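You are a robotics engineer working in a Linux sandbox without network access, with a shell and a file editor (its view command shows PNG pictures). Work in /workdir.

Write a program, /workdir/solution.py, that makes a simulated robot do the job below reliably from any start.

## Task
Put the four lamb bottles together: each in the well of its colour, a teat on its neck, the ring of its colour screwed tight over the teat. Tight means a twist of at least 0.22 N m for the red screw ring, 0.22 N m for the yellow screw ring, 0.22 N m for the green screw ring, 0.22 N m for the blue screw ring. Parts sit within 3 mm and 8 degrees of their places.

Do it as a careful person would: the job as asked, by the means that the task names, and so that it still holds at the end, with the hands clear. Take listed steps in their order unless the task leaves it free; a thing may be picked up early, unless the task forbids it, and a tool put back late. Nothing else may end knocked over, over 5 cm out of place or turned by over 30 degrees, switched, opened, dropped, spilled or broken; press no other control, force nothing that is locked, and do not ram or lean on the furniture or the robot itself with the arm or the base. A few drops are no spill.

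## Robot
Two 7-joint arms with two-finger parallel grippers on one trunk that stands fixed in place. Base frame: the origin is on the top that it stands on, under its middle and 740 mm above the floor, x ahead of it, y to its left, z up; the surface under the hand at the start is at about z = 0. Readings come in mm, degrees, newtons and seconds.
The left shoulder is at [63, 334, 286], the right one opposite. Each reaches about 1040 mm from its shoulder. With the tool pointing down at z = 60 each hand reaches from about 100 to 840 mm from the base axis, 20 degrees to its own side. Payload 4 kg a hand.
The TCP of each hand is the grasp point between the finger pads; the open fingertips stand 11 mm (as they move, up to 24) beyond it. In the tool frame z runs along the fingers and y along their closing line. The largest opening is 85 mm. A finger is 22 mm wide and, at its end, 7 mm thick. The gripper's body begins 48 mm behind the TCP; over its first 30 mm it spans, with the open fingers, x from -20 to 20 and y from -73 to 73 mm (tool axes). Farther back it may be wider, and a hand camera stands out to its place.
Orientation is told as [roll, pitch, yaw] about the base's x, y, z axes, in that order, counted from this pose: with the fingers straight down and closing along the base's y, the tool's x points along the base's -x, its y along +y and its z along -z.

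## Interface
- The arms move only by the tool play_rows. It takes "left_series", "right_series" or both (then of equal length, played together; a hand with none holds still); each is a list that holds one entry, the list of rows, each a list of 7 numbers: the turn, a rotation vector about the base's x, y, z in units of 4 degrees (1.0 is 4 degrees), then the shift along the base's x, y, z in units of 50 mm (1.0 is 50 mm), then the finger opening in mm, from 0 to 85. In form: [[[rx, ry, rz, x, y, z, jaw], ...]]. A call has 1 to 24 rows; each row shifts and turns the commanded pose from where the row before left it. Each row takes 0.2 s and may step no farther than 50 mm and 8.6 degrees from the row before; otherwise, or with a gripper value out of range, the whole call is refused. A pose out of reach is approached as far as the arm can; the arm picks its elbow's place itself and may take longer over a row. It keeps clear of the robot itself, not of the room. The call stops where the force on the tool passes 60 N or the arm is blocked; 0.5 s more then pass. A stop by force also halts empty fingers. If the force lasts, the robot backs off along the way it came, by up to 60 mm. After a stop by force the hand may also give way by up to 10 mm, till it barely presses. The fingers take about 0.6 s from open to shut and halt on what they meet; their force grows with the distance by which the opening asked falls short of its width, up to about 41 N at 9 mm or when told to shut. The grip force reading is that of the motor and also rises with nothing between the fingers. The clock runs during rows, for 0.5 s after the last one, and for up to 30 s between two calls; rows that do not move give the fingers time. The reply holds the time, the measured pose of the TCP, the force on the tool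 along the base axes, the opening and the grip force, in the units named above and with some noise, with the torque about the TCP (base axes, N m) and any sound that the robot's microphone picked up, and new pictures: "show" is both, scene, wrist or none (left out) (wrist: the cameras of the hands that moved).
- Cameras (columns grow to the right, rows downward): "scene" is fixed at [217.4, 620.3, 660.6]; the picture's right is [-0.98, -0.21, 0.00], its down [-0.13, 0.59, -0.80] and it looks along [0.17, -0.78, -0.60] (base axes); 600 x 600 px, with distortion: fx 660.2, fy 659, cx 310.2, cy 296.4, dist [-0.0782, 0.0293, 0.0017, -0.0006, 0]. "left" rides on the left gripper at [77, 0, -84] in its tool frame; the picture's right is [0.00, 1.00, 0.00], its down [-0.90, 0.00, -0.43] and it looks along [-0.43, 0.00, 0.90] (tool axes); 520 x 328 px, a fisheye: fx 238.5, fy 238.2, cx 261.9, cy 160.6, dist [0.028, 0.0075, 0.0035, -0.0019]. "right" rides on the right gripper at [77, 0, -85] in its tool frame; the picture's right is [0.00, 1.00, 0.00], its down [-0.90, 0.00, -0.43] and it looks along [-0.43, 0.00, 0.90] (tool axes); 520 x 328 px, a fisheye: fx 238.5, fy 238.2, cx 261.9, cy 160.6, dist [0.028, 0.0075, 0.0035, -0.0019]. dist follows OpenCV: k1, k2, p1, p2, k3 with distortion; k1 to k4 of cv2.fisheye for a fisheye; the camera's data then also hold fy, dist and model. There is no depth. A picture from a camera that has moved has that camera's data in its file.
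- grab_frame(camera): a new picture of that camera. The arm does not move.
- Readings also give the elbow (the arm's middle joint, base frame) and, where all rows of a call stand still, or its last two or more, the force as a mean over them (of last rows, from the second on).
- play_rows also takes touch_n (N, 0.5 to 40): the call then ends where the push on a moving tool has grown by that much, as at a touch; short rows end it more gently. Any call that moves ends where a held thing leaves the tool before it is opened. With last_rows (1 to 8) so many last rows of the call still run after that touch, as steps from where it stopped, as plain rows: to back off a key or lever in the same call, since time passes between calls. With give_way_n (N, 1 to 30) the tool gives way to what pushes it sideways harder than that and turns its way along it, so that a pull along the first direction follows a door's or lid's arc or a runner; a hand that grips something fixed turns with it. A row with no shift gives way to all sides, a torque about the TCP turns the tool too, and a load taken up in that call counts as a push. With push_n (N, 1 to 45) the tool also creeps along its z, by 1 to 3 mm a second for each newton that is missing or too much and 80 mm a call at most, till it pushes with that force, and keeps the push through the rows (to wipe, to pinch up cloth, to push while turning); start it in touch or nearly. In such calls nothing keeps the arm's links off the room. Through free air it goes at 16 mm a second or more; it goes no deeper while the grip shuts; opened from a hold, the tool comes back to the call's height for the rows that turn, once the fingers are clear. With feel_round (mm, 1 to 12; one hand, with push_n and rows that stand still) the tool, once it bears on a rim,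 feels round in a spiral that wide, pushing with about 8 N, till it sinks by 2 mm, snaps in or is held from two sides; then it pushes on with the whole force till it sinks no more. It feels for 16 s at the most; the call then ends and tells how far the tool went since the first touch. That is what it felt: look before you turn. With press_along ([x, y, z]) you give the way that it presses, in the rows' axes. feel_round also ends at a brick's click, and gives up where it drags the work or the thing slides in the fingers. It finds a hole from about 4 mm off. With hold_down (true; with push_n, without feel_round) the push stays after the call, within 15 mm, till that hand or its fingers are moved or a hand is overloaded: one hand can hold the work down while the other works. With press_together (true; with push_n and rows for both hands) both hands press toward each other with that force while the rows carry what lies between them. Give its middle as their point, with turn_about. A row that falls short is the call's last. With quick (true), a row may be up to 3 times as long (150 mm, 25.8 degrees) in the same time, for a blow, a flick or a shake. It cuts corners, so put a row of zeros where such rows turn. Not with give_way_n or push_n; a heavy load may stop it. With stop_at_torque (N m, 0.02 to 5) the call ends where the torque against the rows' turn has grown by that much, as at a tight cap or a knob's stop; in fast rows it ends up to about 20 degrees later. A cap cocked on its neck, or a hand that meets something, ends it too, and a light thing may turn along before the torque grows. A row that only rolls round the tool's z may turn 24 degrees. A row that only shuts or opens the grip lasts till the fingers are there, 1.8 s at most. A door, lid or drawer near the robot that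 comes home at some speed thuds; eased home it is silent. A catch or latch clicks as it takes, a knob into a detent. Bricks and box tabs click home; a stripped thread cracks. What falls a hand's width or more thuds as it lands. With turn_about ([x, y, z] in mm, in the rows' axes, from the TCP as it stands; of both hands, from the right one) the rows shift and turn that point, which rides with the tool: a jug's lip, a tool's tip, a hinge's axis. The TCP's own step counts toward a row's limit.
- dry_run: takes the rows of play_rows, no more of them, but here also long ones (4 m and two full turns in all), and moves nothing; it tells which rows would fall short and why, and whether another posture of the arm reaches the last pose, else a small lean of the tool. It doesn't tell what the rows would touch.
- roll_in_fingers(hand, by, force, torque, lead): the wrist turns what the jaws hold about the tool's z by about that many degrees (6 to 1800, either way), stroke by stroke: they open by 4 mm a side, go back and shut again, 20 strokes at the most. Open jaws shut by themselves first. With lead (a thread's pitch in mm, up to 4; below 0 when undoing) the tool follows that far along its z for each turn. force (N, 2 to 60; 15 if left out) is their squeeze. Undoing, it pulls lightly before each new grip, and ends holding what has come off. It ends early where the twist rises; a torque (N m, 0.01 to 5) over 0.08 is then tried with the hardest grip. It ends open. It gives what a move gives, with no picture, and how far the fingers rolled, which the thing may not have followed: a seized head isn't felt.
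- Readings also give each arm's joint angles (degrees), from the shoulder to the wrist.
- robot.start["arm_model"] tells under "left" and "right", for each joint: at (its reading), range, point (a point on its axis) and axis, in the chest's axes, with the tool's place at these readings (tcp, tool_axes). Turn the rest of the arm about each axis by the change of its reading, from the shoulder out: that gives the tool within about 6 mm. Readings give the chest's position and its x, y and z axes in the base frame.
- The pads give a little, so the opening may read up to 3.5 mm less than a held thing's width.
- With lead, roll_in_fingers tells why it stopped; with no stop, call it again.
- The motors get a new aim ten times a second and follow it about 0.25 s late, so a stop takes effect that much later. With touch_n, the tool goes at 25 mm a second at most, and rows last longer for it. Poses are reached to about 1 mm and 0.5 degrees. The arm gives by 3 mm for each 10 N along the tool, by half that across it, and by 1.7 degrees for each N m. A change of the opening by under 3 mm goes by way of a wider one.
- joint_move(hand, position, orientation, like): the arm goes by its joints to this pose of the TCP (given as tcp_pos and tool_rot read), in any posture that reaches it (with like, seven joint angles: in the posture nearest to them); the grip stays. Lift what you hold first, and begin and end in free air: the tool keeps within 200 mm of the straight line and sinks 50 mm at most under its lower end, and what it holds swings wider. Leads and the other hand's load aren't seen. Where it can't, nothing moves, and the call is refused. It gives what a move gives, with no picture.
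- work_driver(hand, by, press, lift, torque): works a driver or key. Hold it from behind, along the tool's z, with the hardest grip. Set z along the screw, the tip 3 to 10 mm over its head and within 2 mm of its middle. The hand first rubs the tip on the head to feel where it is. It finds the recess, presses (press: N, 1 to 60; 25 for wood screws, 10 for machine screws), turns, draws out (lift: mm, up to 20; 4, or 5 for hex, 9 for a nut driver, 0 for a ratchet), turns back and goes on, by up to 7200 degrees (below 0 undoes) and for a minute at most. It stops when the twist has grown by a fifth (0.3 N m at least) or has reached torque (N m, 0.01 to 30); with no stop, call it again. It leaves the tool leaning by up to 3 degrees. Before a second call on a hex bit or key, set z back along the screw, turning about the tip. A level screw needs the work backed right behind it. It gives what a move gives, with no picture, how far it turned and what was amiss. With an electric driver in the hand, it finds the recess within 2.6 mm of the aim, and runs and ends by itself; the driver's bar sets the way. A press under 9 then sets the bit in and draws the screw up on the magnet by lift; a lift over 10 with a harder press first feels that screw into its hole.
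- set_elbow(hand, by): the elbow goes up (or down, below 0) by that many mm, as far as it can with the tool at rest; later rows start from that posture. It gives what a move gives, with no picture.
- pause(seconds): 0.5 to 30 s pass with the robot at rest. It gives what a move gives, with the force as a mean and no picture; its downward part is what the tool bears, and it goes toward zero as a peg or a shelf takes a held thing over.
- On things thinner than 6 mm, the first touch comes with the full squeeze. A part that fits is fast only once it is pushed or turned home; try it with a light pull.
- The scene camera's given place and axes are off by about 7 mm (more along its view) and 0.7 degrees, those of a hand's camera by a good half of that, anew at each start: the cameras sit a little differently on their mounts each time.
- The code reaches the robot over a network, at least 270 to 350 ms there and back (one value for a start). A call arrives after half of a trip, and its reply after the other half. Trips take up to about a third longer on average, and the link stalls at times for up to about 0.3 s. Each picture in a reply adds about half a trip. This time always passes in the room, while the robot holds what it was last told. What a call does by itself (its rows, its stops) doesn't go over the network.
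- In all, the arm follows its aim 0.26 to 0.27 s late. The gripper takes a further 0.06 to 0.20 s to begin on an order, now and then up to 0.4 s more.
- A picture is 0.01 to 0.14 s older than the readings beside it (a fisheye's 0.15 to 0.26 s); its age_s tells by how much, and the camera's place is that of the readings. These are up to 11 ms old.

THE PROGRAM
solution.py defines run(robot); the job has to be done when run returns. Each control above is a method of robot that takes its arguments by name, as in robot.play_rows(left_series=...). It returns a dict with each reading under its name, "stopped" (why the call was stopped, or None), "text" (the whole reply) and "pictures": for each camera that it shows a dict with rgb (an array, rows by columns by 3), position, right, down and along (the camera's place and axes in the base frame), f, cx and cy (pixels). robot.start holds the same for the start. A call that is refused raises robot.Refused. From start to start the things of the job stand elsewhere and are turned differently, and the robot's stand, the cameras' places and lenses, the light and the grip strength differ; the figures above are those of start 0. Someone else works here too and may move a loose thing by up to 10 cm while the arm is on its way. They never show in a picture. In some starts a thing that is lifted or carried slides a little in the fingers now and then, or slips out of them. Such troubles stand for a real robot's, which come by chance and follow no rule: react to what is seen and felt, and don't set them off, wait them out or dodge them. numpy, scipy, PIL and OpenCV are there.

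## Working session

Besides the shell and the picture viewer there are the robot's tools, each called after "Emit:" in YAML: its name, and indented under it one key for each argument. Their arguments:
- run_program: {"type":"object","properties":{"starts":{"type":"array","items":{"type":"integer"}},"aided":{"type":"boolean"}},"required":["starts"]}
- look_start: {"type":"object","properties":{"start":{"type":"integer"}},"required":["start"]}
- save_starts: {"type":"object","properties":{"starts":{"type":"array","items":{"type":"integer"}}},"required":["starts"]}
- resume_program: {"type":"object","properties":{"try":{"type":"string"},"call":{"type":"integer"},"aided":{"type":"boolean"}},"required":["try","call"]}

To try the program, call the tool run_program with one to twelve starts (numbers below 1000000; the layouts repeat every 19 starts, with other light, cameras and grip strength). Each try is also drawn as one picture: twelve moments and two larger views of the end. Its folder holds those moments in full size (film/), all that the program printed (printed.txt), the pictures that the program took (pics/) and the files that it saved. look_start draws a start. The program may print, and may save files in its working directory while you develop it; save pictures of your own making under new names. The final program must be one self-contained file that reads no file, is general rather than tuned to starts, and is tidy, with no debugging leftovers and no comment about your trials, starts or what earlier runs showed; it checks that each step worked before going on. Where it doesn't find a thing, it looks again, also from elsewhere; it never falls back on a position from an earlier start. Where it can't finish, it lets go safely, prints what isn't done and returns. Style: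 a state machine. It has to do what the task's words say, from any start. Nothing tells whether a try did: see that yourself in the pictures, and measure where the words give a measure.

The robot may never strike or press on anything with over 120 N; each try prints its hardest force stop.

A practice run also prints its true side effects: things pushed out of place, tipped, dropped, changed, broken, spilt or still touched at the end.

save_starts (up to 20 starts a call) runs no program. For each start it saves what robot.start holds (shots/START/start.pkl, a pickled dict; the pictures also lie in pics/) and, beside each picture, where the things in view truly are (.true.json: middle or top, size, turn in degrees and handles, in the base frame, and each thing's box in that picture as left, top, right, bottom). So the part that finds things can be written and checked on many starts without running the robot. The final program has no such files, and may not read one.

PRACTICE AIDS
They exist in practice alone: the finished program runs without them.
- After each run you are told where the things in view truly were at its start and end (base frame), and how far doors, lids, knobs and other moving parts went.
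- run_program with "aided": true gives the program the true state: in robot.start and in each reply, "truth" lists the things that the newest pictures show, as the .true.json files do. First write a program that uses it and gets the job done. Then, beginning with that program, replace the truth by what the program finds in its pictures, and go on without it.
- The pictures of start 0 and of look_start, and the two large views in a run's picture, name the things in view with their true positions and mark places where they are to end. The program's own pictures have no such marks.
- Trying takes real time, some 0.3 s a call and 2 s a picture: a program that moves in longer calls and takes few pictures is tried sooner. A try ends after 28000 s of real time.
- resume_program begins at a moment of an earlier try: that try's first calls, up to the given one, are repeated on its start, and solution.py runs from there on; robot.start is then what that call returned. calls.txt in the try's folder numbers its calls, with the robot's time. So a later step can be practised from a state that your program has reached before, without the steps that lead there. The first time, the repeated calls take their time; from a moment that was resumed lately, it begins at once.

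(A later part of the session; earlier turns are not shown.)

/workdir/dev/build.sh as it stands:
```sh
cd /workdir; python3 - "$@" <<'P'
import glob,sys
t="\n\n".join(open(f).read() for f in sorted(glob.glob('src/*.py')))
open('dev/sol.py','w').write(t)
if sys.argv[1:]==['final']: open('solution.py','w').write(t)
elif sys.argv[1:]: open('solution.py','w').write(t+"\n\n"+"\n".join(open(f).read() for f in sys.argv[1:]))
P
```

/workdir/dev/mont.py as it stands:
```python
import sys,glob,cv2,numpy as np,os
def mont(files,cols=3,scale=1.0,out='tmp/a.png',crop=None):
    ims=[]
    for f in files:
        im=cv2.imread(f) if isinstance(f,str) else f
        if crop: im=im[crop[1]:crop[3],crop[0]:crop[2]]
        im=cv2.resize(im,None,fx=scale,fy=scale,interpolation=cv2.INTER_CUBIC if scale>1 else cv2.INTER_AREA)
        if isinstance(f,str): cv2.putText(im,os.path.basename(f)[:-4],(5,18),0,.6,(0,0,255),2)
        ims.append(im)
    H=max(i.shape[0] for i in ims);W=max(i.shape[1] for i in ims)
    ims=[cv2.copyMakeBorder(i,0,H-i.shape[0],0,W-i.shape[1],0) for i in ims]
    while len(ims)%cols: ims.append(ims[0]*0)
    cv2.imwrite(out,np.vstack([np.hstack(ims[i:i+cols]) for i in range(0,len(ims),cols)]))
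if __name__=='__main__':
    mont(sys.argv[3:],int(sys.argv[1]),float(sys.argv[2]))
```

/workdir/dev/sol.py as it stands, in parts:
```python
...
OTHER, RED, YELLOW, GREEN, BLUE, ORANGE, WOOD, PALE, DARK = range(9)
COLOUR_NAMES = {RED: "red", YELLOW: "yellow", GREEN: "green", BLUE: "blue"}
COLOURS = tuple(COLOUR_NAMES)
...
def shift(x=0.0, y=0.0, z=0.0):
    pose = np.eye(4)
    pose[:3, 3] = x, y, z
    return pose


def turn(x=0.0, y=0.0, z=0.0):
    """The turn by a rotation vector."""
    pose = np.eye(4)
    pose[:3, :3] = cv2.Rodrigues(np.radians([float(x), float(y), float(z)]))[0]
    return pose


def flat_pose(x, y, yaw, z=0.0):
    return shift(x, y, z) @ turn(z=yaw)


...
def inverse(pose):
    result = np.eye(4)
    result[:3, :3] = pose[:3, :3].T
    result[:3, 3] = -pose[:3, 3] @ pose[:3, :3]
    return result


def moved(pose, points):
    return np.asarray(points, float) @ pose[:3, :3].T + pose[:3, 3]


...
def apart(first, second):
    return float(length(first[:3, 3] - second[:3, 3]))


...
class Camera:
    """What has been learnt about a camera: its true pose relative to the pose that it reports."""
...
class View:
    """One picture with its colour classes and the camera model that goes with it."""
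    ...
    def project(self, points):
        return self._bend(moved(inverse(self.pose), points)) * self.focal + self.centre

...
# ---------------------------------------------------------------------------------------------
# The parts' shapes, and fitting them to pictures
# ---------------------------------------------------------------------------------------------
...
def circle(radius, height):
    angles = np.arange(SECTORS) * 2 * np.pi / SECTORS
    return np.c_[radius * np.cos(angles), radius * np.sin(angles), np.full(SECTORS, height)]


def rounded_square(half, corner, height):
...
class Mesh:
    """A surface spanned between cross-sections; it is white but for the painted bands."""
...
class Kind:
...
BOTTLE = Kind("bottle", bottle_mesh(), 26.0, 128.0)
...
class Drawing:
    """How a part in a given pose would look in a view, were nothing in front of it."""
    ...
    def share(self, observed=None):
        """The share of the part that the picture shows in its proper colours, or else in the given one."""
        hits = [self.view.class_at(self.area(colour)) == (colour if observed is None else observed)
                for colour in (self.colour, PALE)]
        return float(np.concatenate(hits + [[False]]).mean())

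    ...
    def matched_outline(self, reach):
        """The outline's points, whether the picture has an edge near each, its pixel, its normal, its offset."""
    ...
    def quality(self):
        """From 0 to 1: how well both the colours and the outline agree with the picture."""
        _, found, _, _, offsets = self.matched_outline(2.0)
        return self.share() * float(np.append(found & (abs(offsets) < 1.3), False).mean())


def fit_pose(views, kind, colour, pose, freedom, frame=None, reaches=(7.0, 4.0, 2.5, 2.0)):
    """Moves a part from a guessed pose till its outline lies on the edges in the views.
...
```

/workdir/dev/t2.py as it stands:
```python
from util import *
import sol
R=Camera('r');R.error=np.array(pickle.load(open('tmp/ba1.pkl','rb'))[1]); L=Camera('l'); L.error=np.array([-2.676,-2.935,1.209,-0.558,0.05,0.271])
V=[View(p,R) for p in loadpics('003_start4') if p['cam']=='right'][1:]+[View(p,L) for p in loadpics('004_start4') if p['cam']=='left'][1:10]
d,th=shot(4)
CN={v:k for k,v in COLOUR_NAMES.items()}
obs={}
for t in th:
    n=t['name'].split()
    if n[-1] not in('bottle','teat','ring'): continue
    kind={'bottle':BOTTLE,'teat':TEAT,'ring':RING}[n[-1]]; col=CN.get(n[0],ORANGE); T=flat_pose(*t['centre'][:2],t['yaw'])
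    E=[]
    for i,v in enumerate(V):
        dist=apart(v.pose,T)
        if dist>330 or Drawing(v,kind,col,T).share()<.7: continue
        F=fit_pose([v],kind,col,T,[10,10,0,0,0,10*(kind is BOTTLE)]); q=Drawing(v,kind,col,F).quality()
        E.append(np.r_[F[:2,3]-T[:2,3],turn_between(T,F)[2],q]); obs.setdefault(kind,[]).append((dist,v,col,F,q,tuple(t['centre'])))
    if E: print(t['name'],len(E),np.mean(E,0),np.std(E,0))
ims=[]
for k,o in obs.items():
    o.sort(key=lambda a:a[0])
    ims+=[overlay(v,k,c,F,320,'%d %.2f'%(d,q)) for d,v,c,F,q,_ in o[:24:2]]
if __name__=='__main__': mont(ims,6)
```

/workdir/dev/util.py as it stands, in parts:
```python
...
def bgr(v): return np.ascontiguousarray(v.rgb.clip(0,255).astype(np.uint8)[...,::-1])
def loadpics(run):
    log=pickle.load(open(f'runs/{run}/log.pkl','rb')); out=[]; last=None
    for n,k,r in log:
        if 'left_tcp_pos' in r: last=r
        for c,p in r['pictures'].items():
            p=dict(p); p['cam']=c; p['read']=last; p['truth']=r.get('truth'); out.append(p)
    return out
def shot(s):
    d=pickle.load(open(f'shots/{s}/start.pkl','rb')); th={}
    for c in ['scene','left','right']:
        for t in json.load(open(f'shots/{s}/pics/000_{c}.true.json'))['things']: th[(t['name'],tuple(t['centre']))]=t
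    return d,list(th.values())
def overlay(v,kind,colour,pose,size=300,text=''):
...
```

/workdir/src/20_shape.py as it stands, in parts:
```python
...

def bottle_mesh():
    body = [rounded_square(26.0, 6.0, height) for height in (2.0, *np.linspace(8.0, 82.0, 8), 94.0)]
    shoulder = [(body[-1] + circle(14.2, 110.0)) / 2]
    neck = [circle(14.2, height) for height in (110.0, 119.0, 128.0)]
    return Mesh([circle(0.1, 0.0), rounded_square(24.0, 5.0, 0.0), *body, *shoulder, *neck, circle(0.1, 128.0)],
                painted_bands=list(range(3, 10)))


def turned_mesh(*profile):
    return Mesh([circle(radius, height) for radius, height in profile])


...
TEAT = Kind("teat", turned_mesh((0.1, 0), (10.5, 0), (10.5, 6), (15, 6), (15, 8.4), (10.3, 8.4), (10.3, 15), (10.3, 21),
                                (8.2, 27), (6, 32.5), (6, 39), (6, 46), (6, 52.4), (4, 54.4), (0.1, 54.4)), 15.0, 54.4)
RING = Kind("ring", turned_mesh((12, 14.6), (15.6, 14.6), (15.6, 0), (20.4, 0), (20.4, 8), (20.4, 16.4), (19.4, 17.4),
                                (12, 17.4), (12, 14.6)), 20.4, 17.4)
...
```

```bash
cd /workdir && time python3 dev/t2.py; cp tmp/a.png tmp/b.png; python3 dev/mont.py 3 1 start0/pics/000_scene.png start0/pics/000_left.png start0/pics/000_right.png; python3 -c "
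import json
d=json.load(open('shots/4/pics/000_scene.true.json'))
for t in d['things']: print(t)
print([k for k in d])
"
```

```text
red bottle 2 [-2.99  2.89 -0.75  0.59] [0.25 0.03 0.28 0.01]
rubber teat 16 [-0.64  0.53  0.    0.87] [0.59 0.53 0.   0.06]
yellow bottle 2 [ 1.63 -0.41  0.26  0.53] [0.67 0.3  0.48 0.18]
rubber teat 2 [0.26 0.82 0.   0.73] [0.22 0.02 0.   0.15]
green bottle 2 [3.09 2.41 0.14 0.6 ] [0.54 0.65 0.19 0.07]
rubber teat 3 [1.13 0.42 0.   0.9 ] [0.51 0.25 0.   0.01]
blue bottle 3 [ 0.73 -1.32 -0.23  0.4 ] [0.42 0.16 0.2  0.11]
yellow screw ring 18 [0.55 0.17 0.   0.66] [0.75 0.5  0.   0.17]
green screw ring 3 [-0.88 -0.09  0.    0.78] [0.08 0.35 0.   0.07]
blue screw ring 5 [0.53 0.   0.   0.66] [0.69 0.25 0.   0.1 ]
{'name': 'red bottle', 'centre': [139.0, 73.0, 64.0], 'size': [52.0, 52.0, 128.0], 'yaw': -101.0, 'tilt': 0, 'foot_top_z': [0.0, 128.0], 'box': [281, 390, 329, 468]}
{'name': 'rubber teat', 'centre': [410.0, -141.0, 27.0], 'size': [30.0, 30.0, 54.0], 'yaw': 150.0, 'tilt': 0, 'foot_top_z': [0.0, 54.0], 'box': [305, 251, 322, 278]}
{'name': 'yellow bottle', 'centre': [327.0, 210.0, 64.0], 'size': [52.0, 52.0, 128.0], 'yaw': -136.0, 'tilt': 0, 'foot_top_z': [0.0, 128.0], 'box': [123, 347, 178, 422]}
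{'name': 'rubber teat', 'centre': [291.0, -332.0, 27.0], 'size': [30.0, 30.0, 54.0], 'yaw': -73.0, 'tilt': 0, 'foot_top_z': [0.0, 54.0], 'box': [430, 244, 447, 272]}
{'name': 'green bottle', 'centre': [519.0, 217.0, 64.0], 'size': [52.0, 52.0, 128.0], 'yaw': 94.0, 'tilt': 0, 'foot_top_z': [0.0, 128.0], 'box': [78, 269, 120, 344]}
{'name': 'rubber teat', 'centre': [107.0, -37.0, 27.0], 'size': [30.0, 30.0, 54.0], 'yaw': -158.0, 'tilt': 0, 'foot_top_z': [0.0, 54.0], 'box': [369, 401, 386, 421]}
{'name': 'blue bottle', 'centre': [439.0, 58.0, 64.0], 'size': [52.0, 52.0, 128.0], 'yaw': 131.0, 'tilt': 0, 'foot_top_z': [0.0, 128.0], 'box': [181, 255, 226, 328]}
{'name': 'rubber teat', 'centre': [126.0, -426.0, 27.0], 'size': [30.0, 30.0, 54.0], 'yaw': -76.0, 'tilt': 0, 'foot_top_z': [0.0, 54.0]}
{'name': 'red screw ring', 'centre': [255.0, -506.0, 9.0], 'size': [41.0, 41.0, 17.0], 'yaw': 80.0, 'tilt': 0, 'foot_top_z': [0.0, 17.0], 'box': [507, 226, 531, 247]}
{'name': 'yellow screw ring', 'centre': [355.0, -45.0, 9.0], 'size': [41.0, 41.0, 17.0], 'yaw': -99.0, 'tilt': 0, 'foot_top_z': [0.0, 17.0], 'box': [274, 302, 299, 325]}
{'name': 'green screw ring', 'centre': [381.0, -362.0, 9.0], 'size': [41.0, 41.0, 17.0], 'yaw': -159.0, 'tilt': 0, 'foot_top_z': [0.0, 17.0], 'box': [406, 221, 428, 241]}
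{'name': 'blue screw ring', 'centre': [410.0, -279.0, 9.0], 'size': [41.0, 41.0, 17.0], 'yaw': -156.0, 'tilt': 0, 'foot_top_z': [0.0, 17.0], 'box': [362, 229, 385, 250]}
{'name': 'bottle leaflet', 'centre': [579.0, -208.0, 133.0], 'size': [420.0, 193.0, 265.0], 'yaw': -88.0, 'tilt': 0, 'foot_top_z': [0.0, 265.0], 'box': [164, 41, 402, 286]}
{'name': 'scrap tray', 'centre': [370.0, 410.0, 15.0], 'size': [130.0, 110.0, 30.0], 'yaw': -90.0, 'tilt': 0, 'foot_top_z': [0.0, 30.0], 'box': [-6, 419, 74, 506]}
['time_s', 'things']
real	0m1.505s
user	0m1.590s
sys	0m0.161s
```

View /workdir/tmp/b.png

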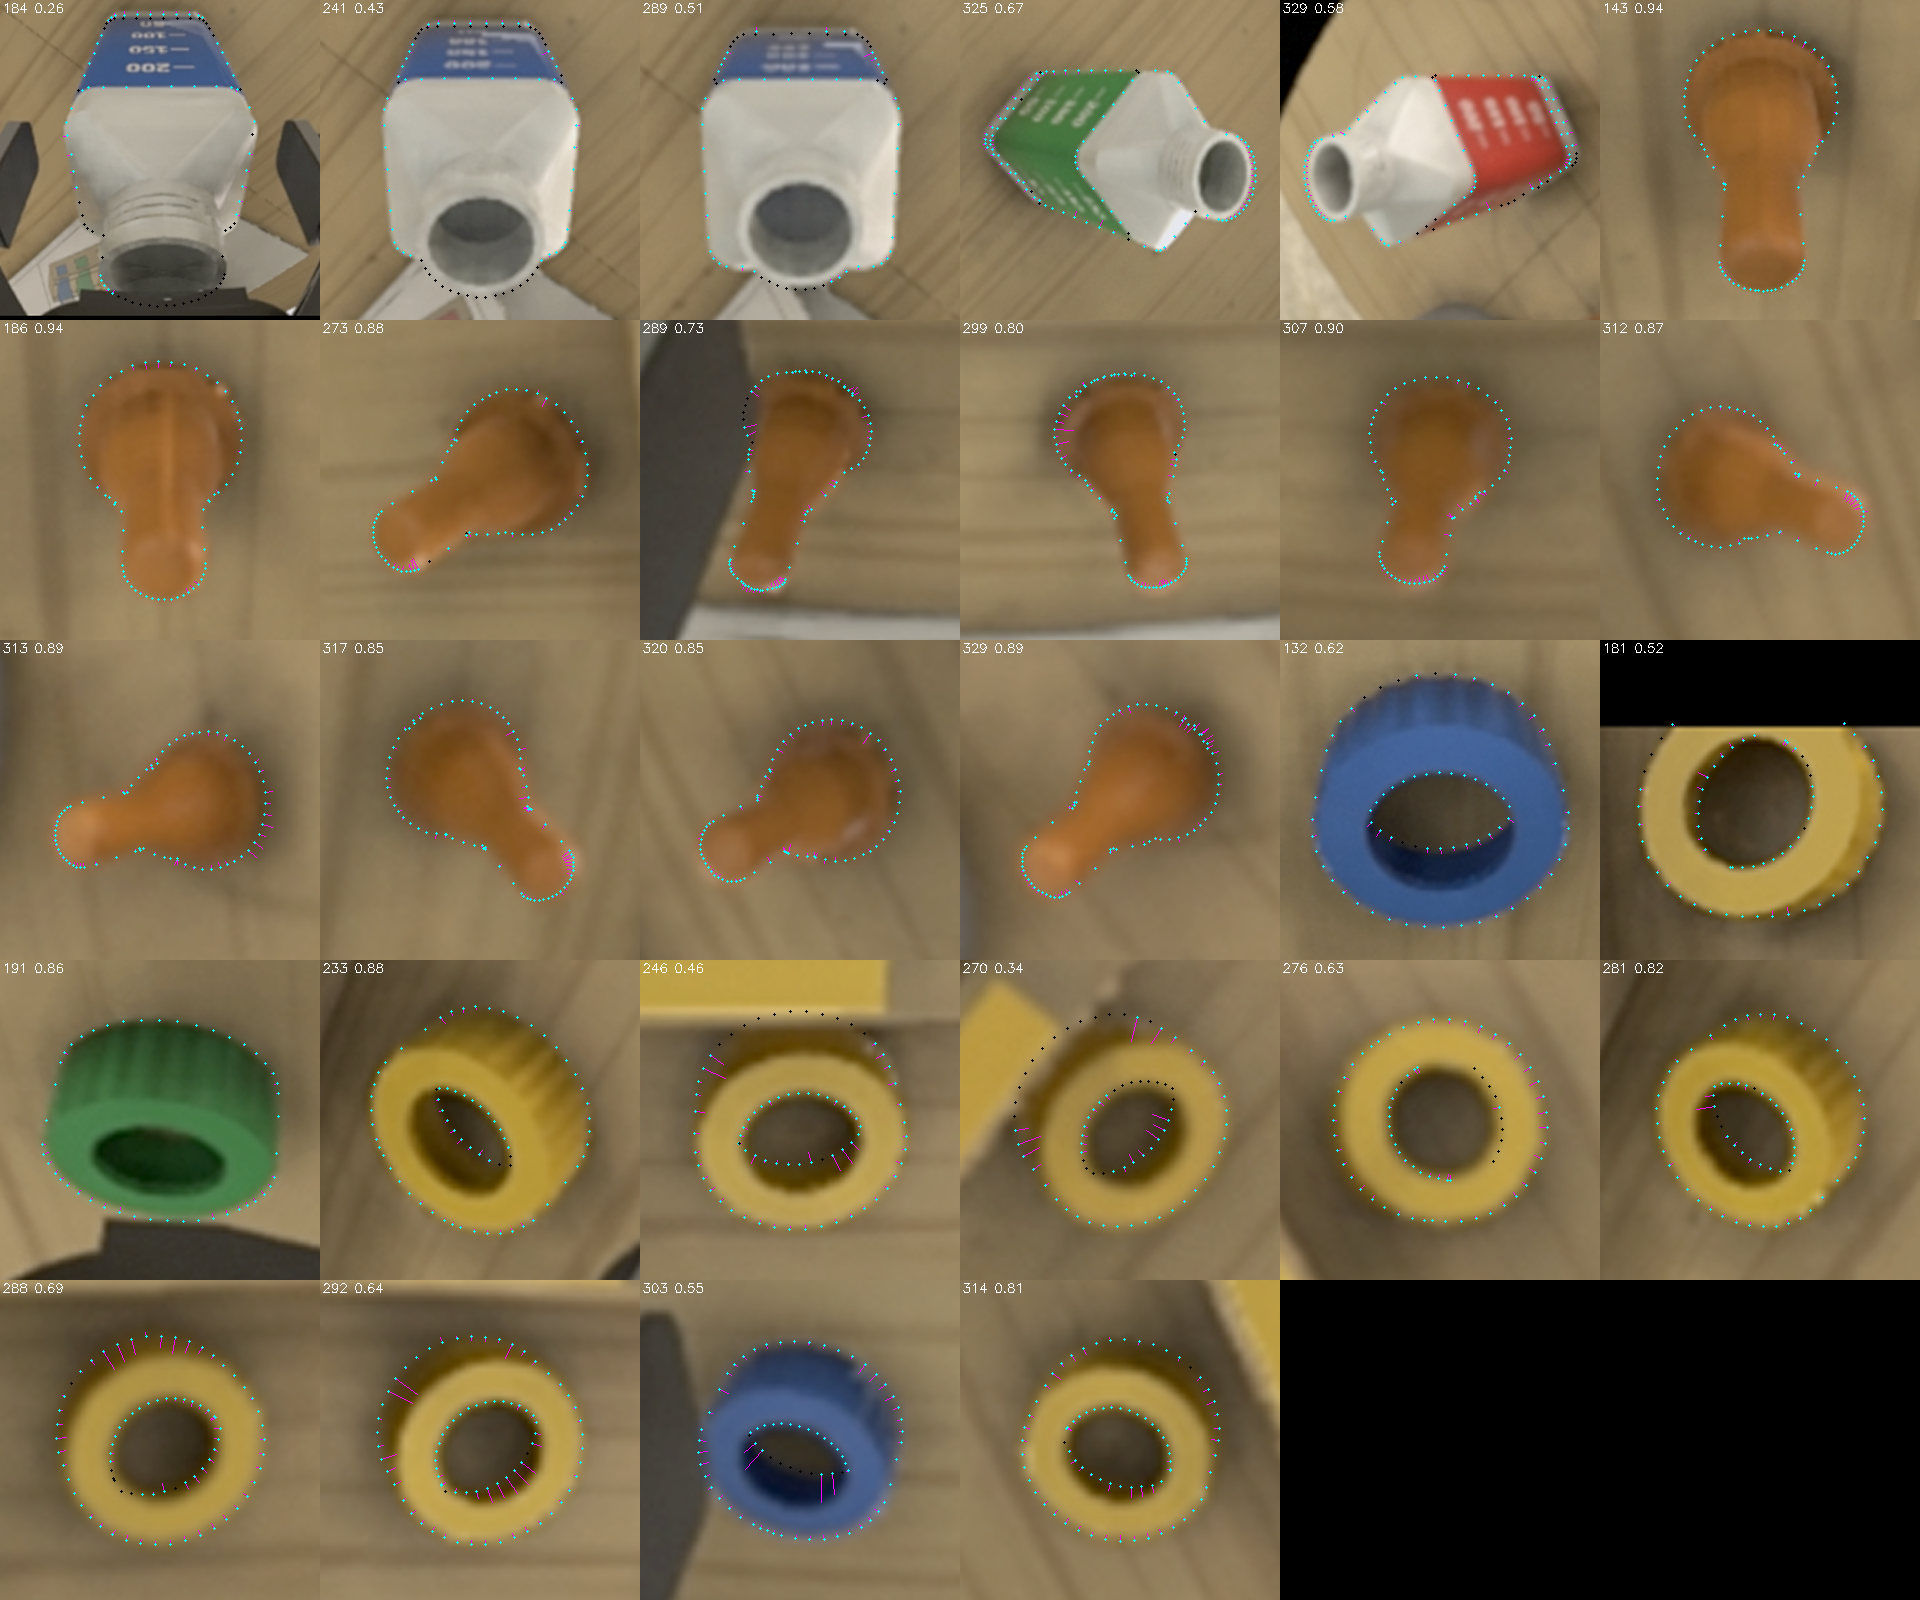

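View /workdir/tmp/a.png

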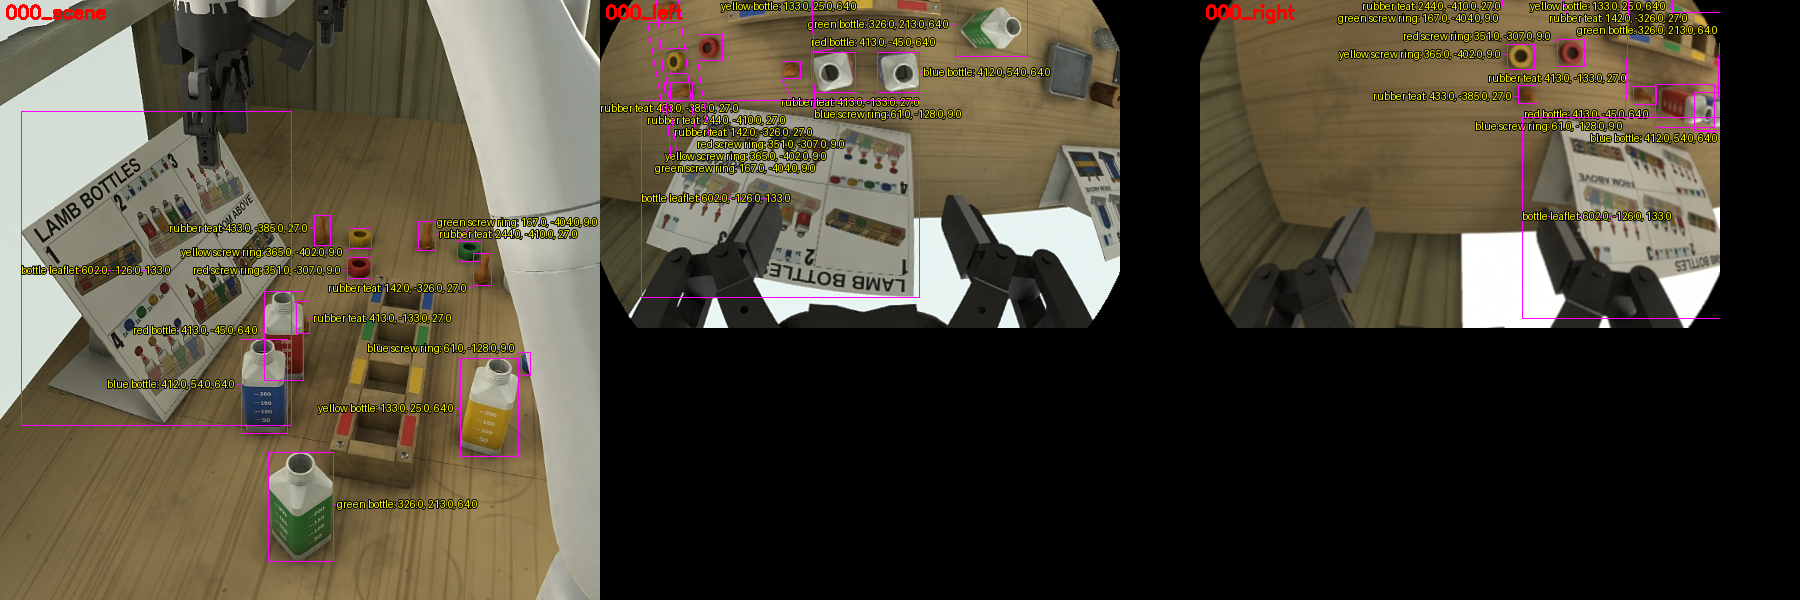

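```bash
cd /workdir && cat > dev/t3.py <<'E'
from util import *
import sol
R=Camera('r');R.error=np.array(pickle.load(open('tmp/ba1.pkl','rb'))[1]); L=Camera('l'); L.error=np.array([-2.676,-2.935,1.209,-0.558,0.05,0.271])
V=[View(p,R) for p in loadpics('003_start4') if p['cam']=='right'][1:]+[View(p,L) for p in loadpics('004_start4') if p['cam']=='left'][1:10]
d,th=shot(4)
CN={v:k for k,v in COLOUR_NAMES.items()}
def mk(p):
    half,corner,l0,l1,s0,s1,nr=p
    body = [rounded_square(half, corner, height) for height in (2.0, *np.linspace(l0,l1, 8), s0)]
    shoulder = [(body[-1] + circle(nr, s1)) / 2]
    neck = [circle(nr, height) for height in (s1, (s1+128)/2, 128.0)]
    return Kind('bottle',Mesh([circle(0.1, 0.0), rounded_square(half-2, corner-1, 0.0), *body, *shoulder, *neck, circle(0.1, 128.0)],painted_bands=list(range(3, 10))),26,128)
obs=[]
for t in th:
    n=t['name'].split()
    if n[-1]!='bottle': continue
    T=flat_pose(*t['centre'][:2],t['yaw'])
    vs=[v for v in V if apart(v.pose,T)<480 and Drawing(v,BOTTLE,CN[n[0]],T).share()>.7]
    obs.append([vs,CN[n[0]],T,T,[1,1,0,0,0,1]]); print(n,len(vs))
for s in range(19):
    d,th=shot(s); v=View(d['pictures']['scene'],Camera('s'))
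    for t in th:
        n=t['name'].split()
        if n[-1]!='bottle' or n[0] not in CN: continue
        T=flat_pose(*t['centre'][:2],t['yaw']); c=CN[n[0]]
        if apart(v.pose,T)>950: continue
        F=fit_pose([v],BOTTLE,c,T,[10,10,10,0,0,5],reaches=(9,9,5,3,2))
        if Drawing(v,BOTTLE,c,F).share()>.8: obs.append([[v],c,F,T,[10,10,10,0,0,5]])
print(len(obs))
p=np.array([26,6,8,82,94,110,14.2])
for it in range(8):
    K=mk(p); M=[]
    for o in obs:
        o[2]=fit_pose(o[0],K,o[1],o[2],o[4],reaches=(3,2))
        for v in o[0]:
            D=Drawing(v,K,o[1],o[2]); pts,f,e,n,off=D.matched_outline(2.5)
            mids=K.mesh.points[K.mesh.edge_ends].mean(1)
            idx=np.argmin(((pts[:,None]-mids[None])**2).sum(-1),1)
            M.append((v,o,idx[f],e[f],n[f]))
    def res(x):
        K=mk(x[:7]); mids=K.mesh.points[K.mesh.edge_ends].mean(1); out=[]
        for v,o,idx,e,n in M:
            k=[id(a) for a in obs].index(id(o)); T=o[2] if k>3 else shift(x[7+2*k],x[8+2*k])@o[2]
            out.append(((v.project(moved(T,mids[idx]))-e)*n).sum(1))
        return np.concatenate(out)
    r=least_squares(res,np.r_[p,np.zeros(8)],loss='cauchy',f_scale=.5); p=r.x[:7]; print(p,np.median(abs(r.fun)))
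for o in obs[:4]: print(o[2][:2,3]-o[3][:2,3])
K=mk(p); ims=[]
for o in obs[:14]:
    for v in sorted(o[0],key=lambda v:apart(v.pose,o[2]))[:3]: ims.append(overlay(v,K,o[1],o[2],380,'%.2f'%Drawing(v,K,o[1],o[2]).quality()))
mont(ims[:20],5)
E
time python3 dev/t3.py
```

```text
['red', 'bottle'] 6
['yellow', 'bottle'] 2
['green', 'bottle'] 4
['blue', 'bottle'] 8
14
[ 26.27   8.89   9.77  84.53  95.93 112.42  14.21] 0.46226765502079237
[ 26.12   8.64  13.39  84.93  96.98 112.94  14.49] 0.34028754660926896
[ 25.88   8.32  14.01  85.27  97.74 112.72  14.68] 0.2901999114162249
[ 25.73   8.08  14.12  85.35  98.16 112.53  14.78] 0.275356022213863
[ 25.65   7.98  14.19  85.38  98.39 112.4   14.83] 0.26365616207556825
[ 25.62   7.94  14.23  85.4   98.49 112.39  14.85] 0.25653146449711806
[ 25.6    7.91  14.24  85.41  98.54 112.37  14.85] 0.2573411369255711
[ 25.59   7.89  14.26  85.41  98.57 112.37  14.86] 0.2576227494766523
[-0.36  0.95]
[0.41 0.85]
[0.41 0.23]
[-0.28  0.11]
real	0m6.540s
user	0m9.363s
sys	0m0.227s
```

View /workdir/tmp/a.png

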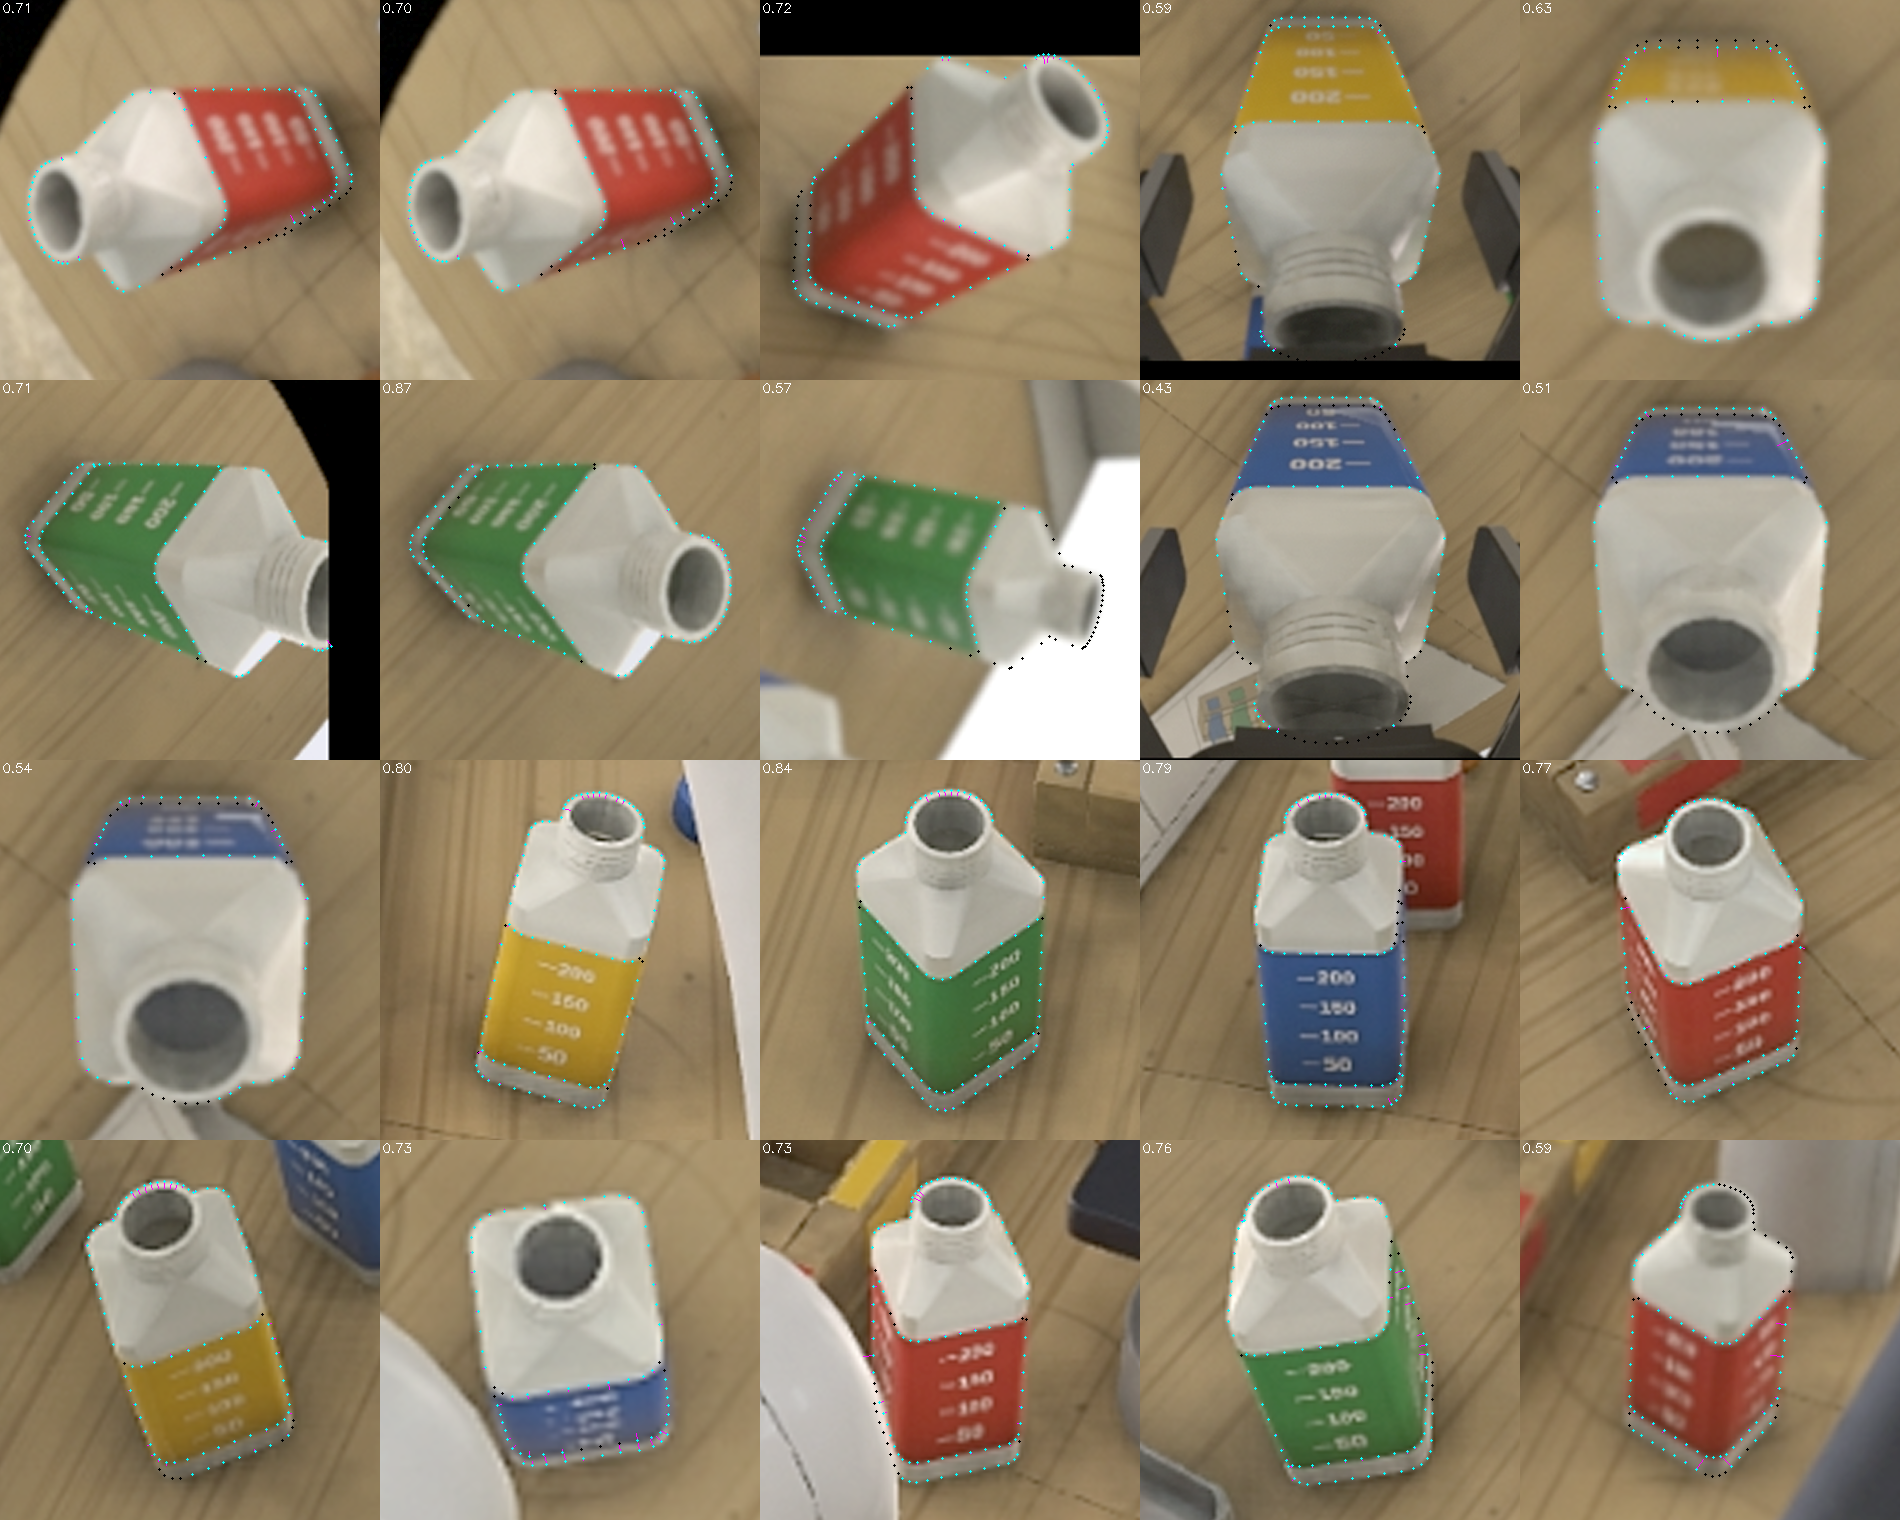

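```bash
cd /workdir && python3 - <<'E'
import re
p='src/20_shape.py'; t=open(p).read()
a=t.index('def bottle_mesh'); b=t.index('def turned_mesh')
t=t[:a]+'''def bottle_mesh():
    body = [rounded_square(25.8, 8.0, height) for height in (2.0, *np.linspace(14.2, 85.4, 8), 98.4)]
    neck = [circle(14.8, height) for height in (112.4, 120.0, 128.0)]
    return Mesh([circle(0.1, 0.0), rounded_square(24.0, 7.0, 0.0), *body, (body[-1] + neck[0]) / 2, *neck,
                 circle(0.1, 128.0)], painted_bands=list(range(3, 10)))


'''+t[b:]
open(p,'w').write(t)
E
sh dev/build.sh; cat > dev/t4.py <<'E'
from util import *
L=Camera('l'); L.error=np.array([-2.676,-2.935,1.209,-0.558,0.05,0.271])
def tool(r,h):
    T=shift(*r[h+'_tcp_pos']); T[:3,:3]=Rotation.from_euler('xyz',r[h+'_tool_rot'],degrees=True).as_matrix()@np.diag([-1.,1,-1]); return T
ims=[];full=[]
for run in('004_start4','005_start4'):
  for i,p in enumerate(loadpics(run)):
    if p['cam']!='left': continue
    r=p['read']; o=r['left_opening']; T=tool(r,'left')
    if r['left_gripper_force']<5: continue
    v=View(p,L)
    kind,z=(BOTTLE,88) if o>48 else (RING,25) if o>30 else (TEAT,52.9)
    P=T@shift(z=z)@turn(y=180)
    col=ORANGE if kind is TEAT else max(COLOURS,key=lambda c:Drawing(v,kind,c,P).share())
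    F=fit_pose([v],kind,col,P,[5,1,5,0,10,0],frame=T@shift(z=10))
    d=inverse(T)@F; D=Drawing(v,kind,col,F)
    print(run,i,kind.name,o,T[:3,3],d[:3,3],d[:3,2]*57.3,'%.2f %.2f'%(D.share(),D.quality()))
    ims.append(overlay(v,kind,col,F,380,str(i))); full.append(bgr(v))
mont(ims,5); mont(full,3,out='tmp/b.png')
E
python3 dev/t4.py
```

```text
004_start4 12 bottle 52.0 [327.1 209.8  88. ] [ 0.71  1.12 88.41] [ -0.48   0.   -57.3 ] 0.81 0.47
004_start4 13 bottle 52.0 [266.1 -58.9 239.6] [ 1.1   0.68 88.3 ] [ -0.52   0.   -57.3 ] 0.81 0.37
004_start4 14 bottle 52.0 [264.8 -61.2 149.7] [ 1.23  0.67 88.74] [ -0.57  -0.   -57.3 ] 0.82 0.38
004_start4 15 bottle 52.0 [265.1 -60.2  98.2] [ 2.81  1.09 87.59] [ -1.35   0.   -57.28] 0.76 0.22
004_start4 20 teat 13.3 [ 409.7 -140.    52.9] [-0.63  0.49 53.4 ] [  0.31  -0.   -57.3 ] 0.90 0.63
004_start4 22 teat 13.3 [263.7 -59.3 229.1] [ 0.29  0.16 50.81] [  1.9   -0.   -57.27] 0.75 0.35
004_start4 23 teat 13.3 [264.2 -60.3 195.2] [-0.29  0.97 54.64] [ -1.8    0.   -57.27] 0.80 0.42
004_start4 24 teat 13.3 [264.4 -59.5 184.9] [-2.03  1.02 55.8 ] [ -0.83   0.   -57.29] 0.77 0.43
004_start4 30 teat 0.0 [288.7 -54.  230.7] [ 0.   0.  52.9] [  0.    0.  -57.3] 0.12 0.00
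004_start4 31 teat 0.0 [264.5 -59.9 229.9] [-1.79  0.04 52.53] [  1.48   0.   -57.28] 0.22 0.00
004_start4 32 teat 0.0 [265.3 -61.1 214.5] [-2.3   0.04 52.48] [  1.95   0.   -57.27] 0.25 0.00
004_start4 33 teat 0.0 [264.1 -65.4 209.8] [ 2.67 -0.42 53.44] [ -2.19  -0.   -57.26] 0.33 0.01
004_start4 34 teat 0.0 [264.2 -65.8 209.9] [ 2.36 -0.66 53.45] [ -1.92   0.   -57.27] 0.32 0.01
004_start4 35 teat 0.0 [263.9 -65.1 211. ] [ 2.15 -0.57 53.41] [ -1.75   0.   -57.27] 0.31 0.01
004_start4 36 teat 0.0 [265.5 -60.1 229.5] [ 5.83 -0.51 53.47] [ -5.09   0.   -57.07] 0.30 0.00
005_start4 2 ring 40.6 [354.5 -44.7  25.5] [ 0.96 -0.44 25.53] [  0.27  -0.   -57.3 ] 0.99 0.80
005_start4 3 ring 40.6 [265.  -60.6 229.5] [-1.69 -0.18 27.17] [  0.89   0.   -57.29] 0.88 0.70
005_start4 6 ring 40.6 [265.6 -60.3 214.8] [-1.59  0.32 27.01] [  0.79  -0.   -57.29] 0.87 0.66
005_start4 7 ring 40.6 [266.  -60.6 184.6] [-1.87  0.23 27.58] [  0.62  -0.   -57.3 ] 0.80 0.64
005_start4 8 ring 40.6 [265.5 -60.4 164.5] [-2.36 -0.1  27.51] [  2.91  -0.   -57.23] 0.74 0.54
005_start4 12 teat 12.4 [265.9 -60.  229.7] [-0.48 -0.65 58.39] [  1.75  -0.   -57.27] 0.55 0.06
```

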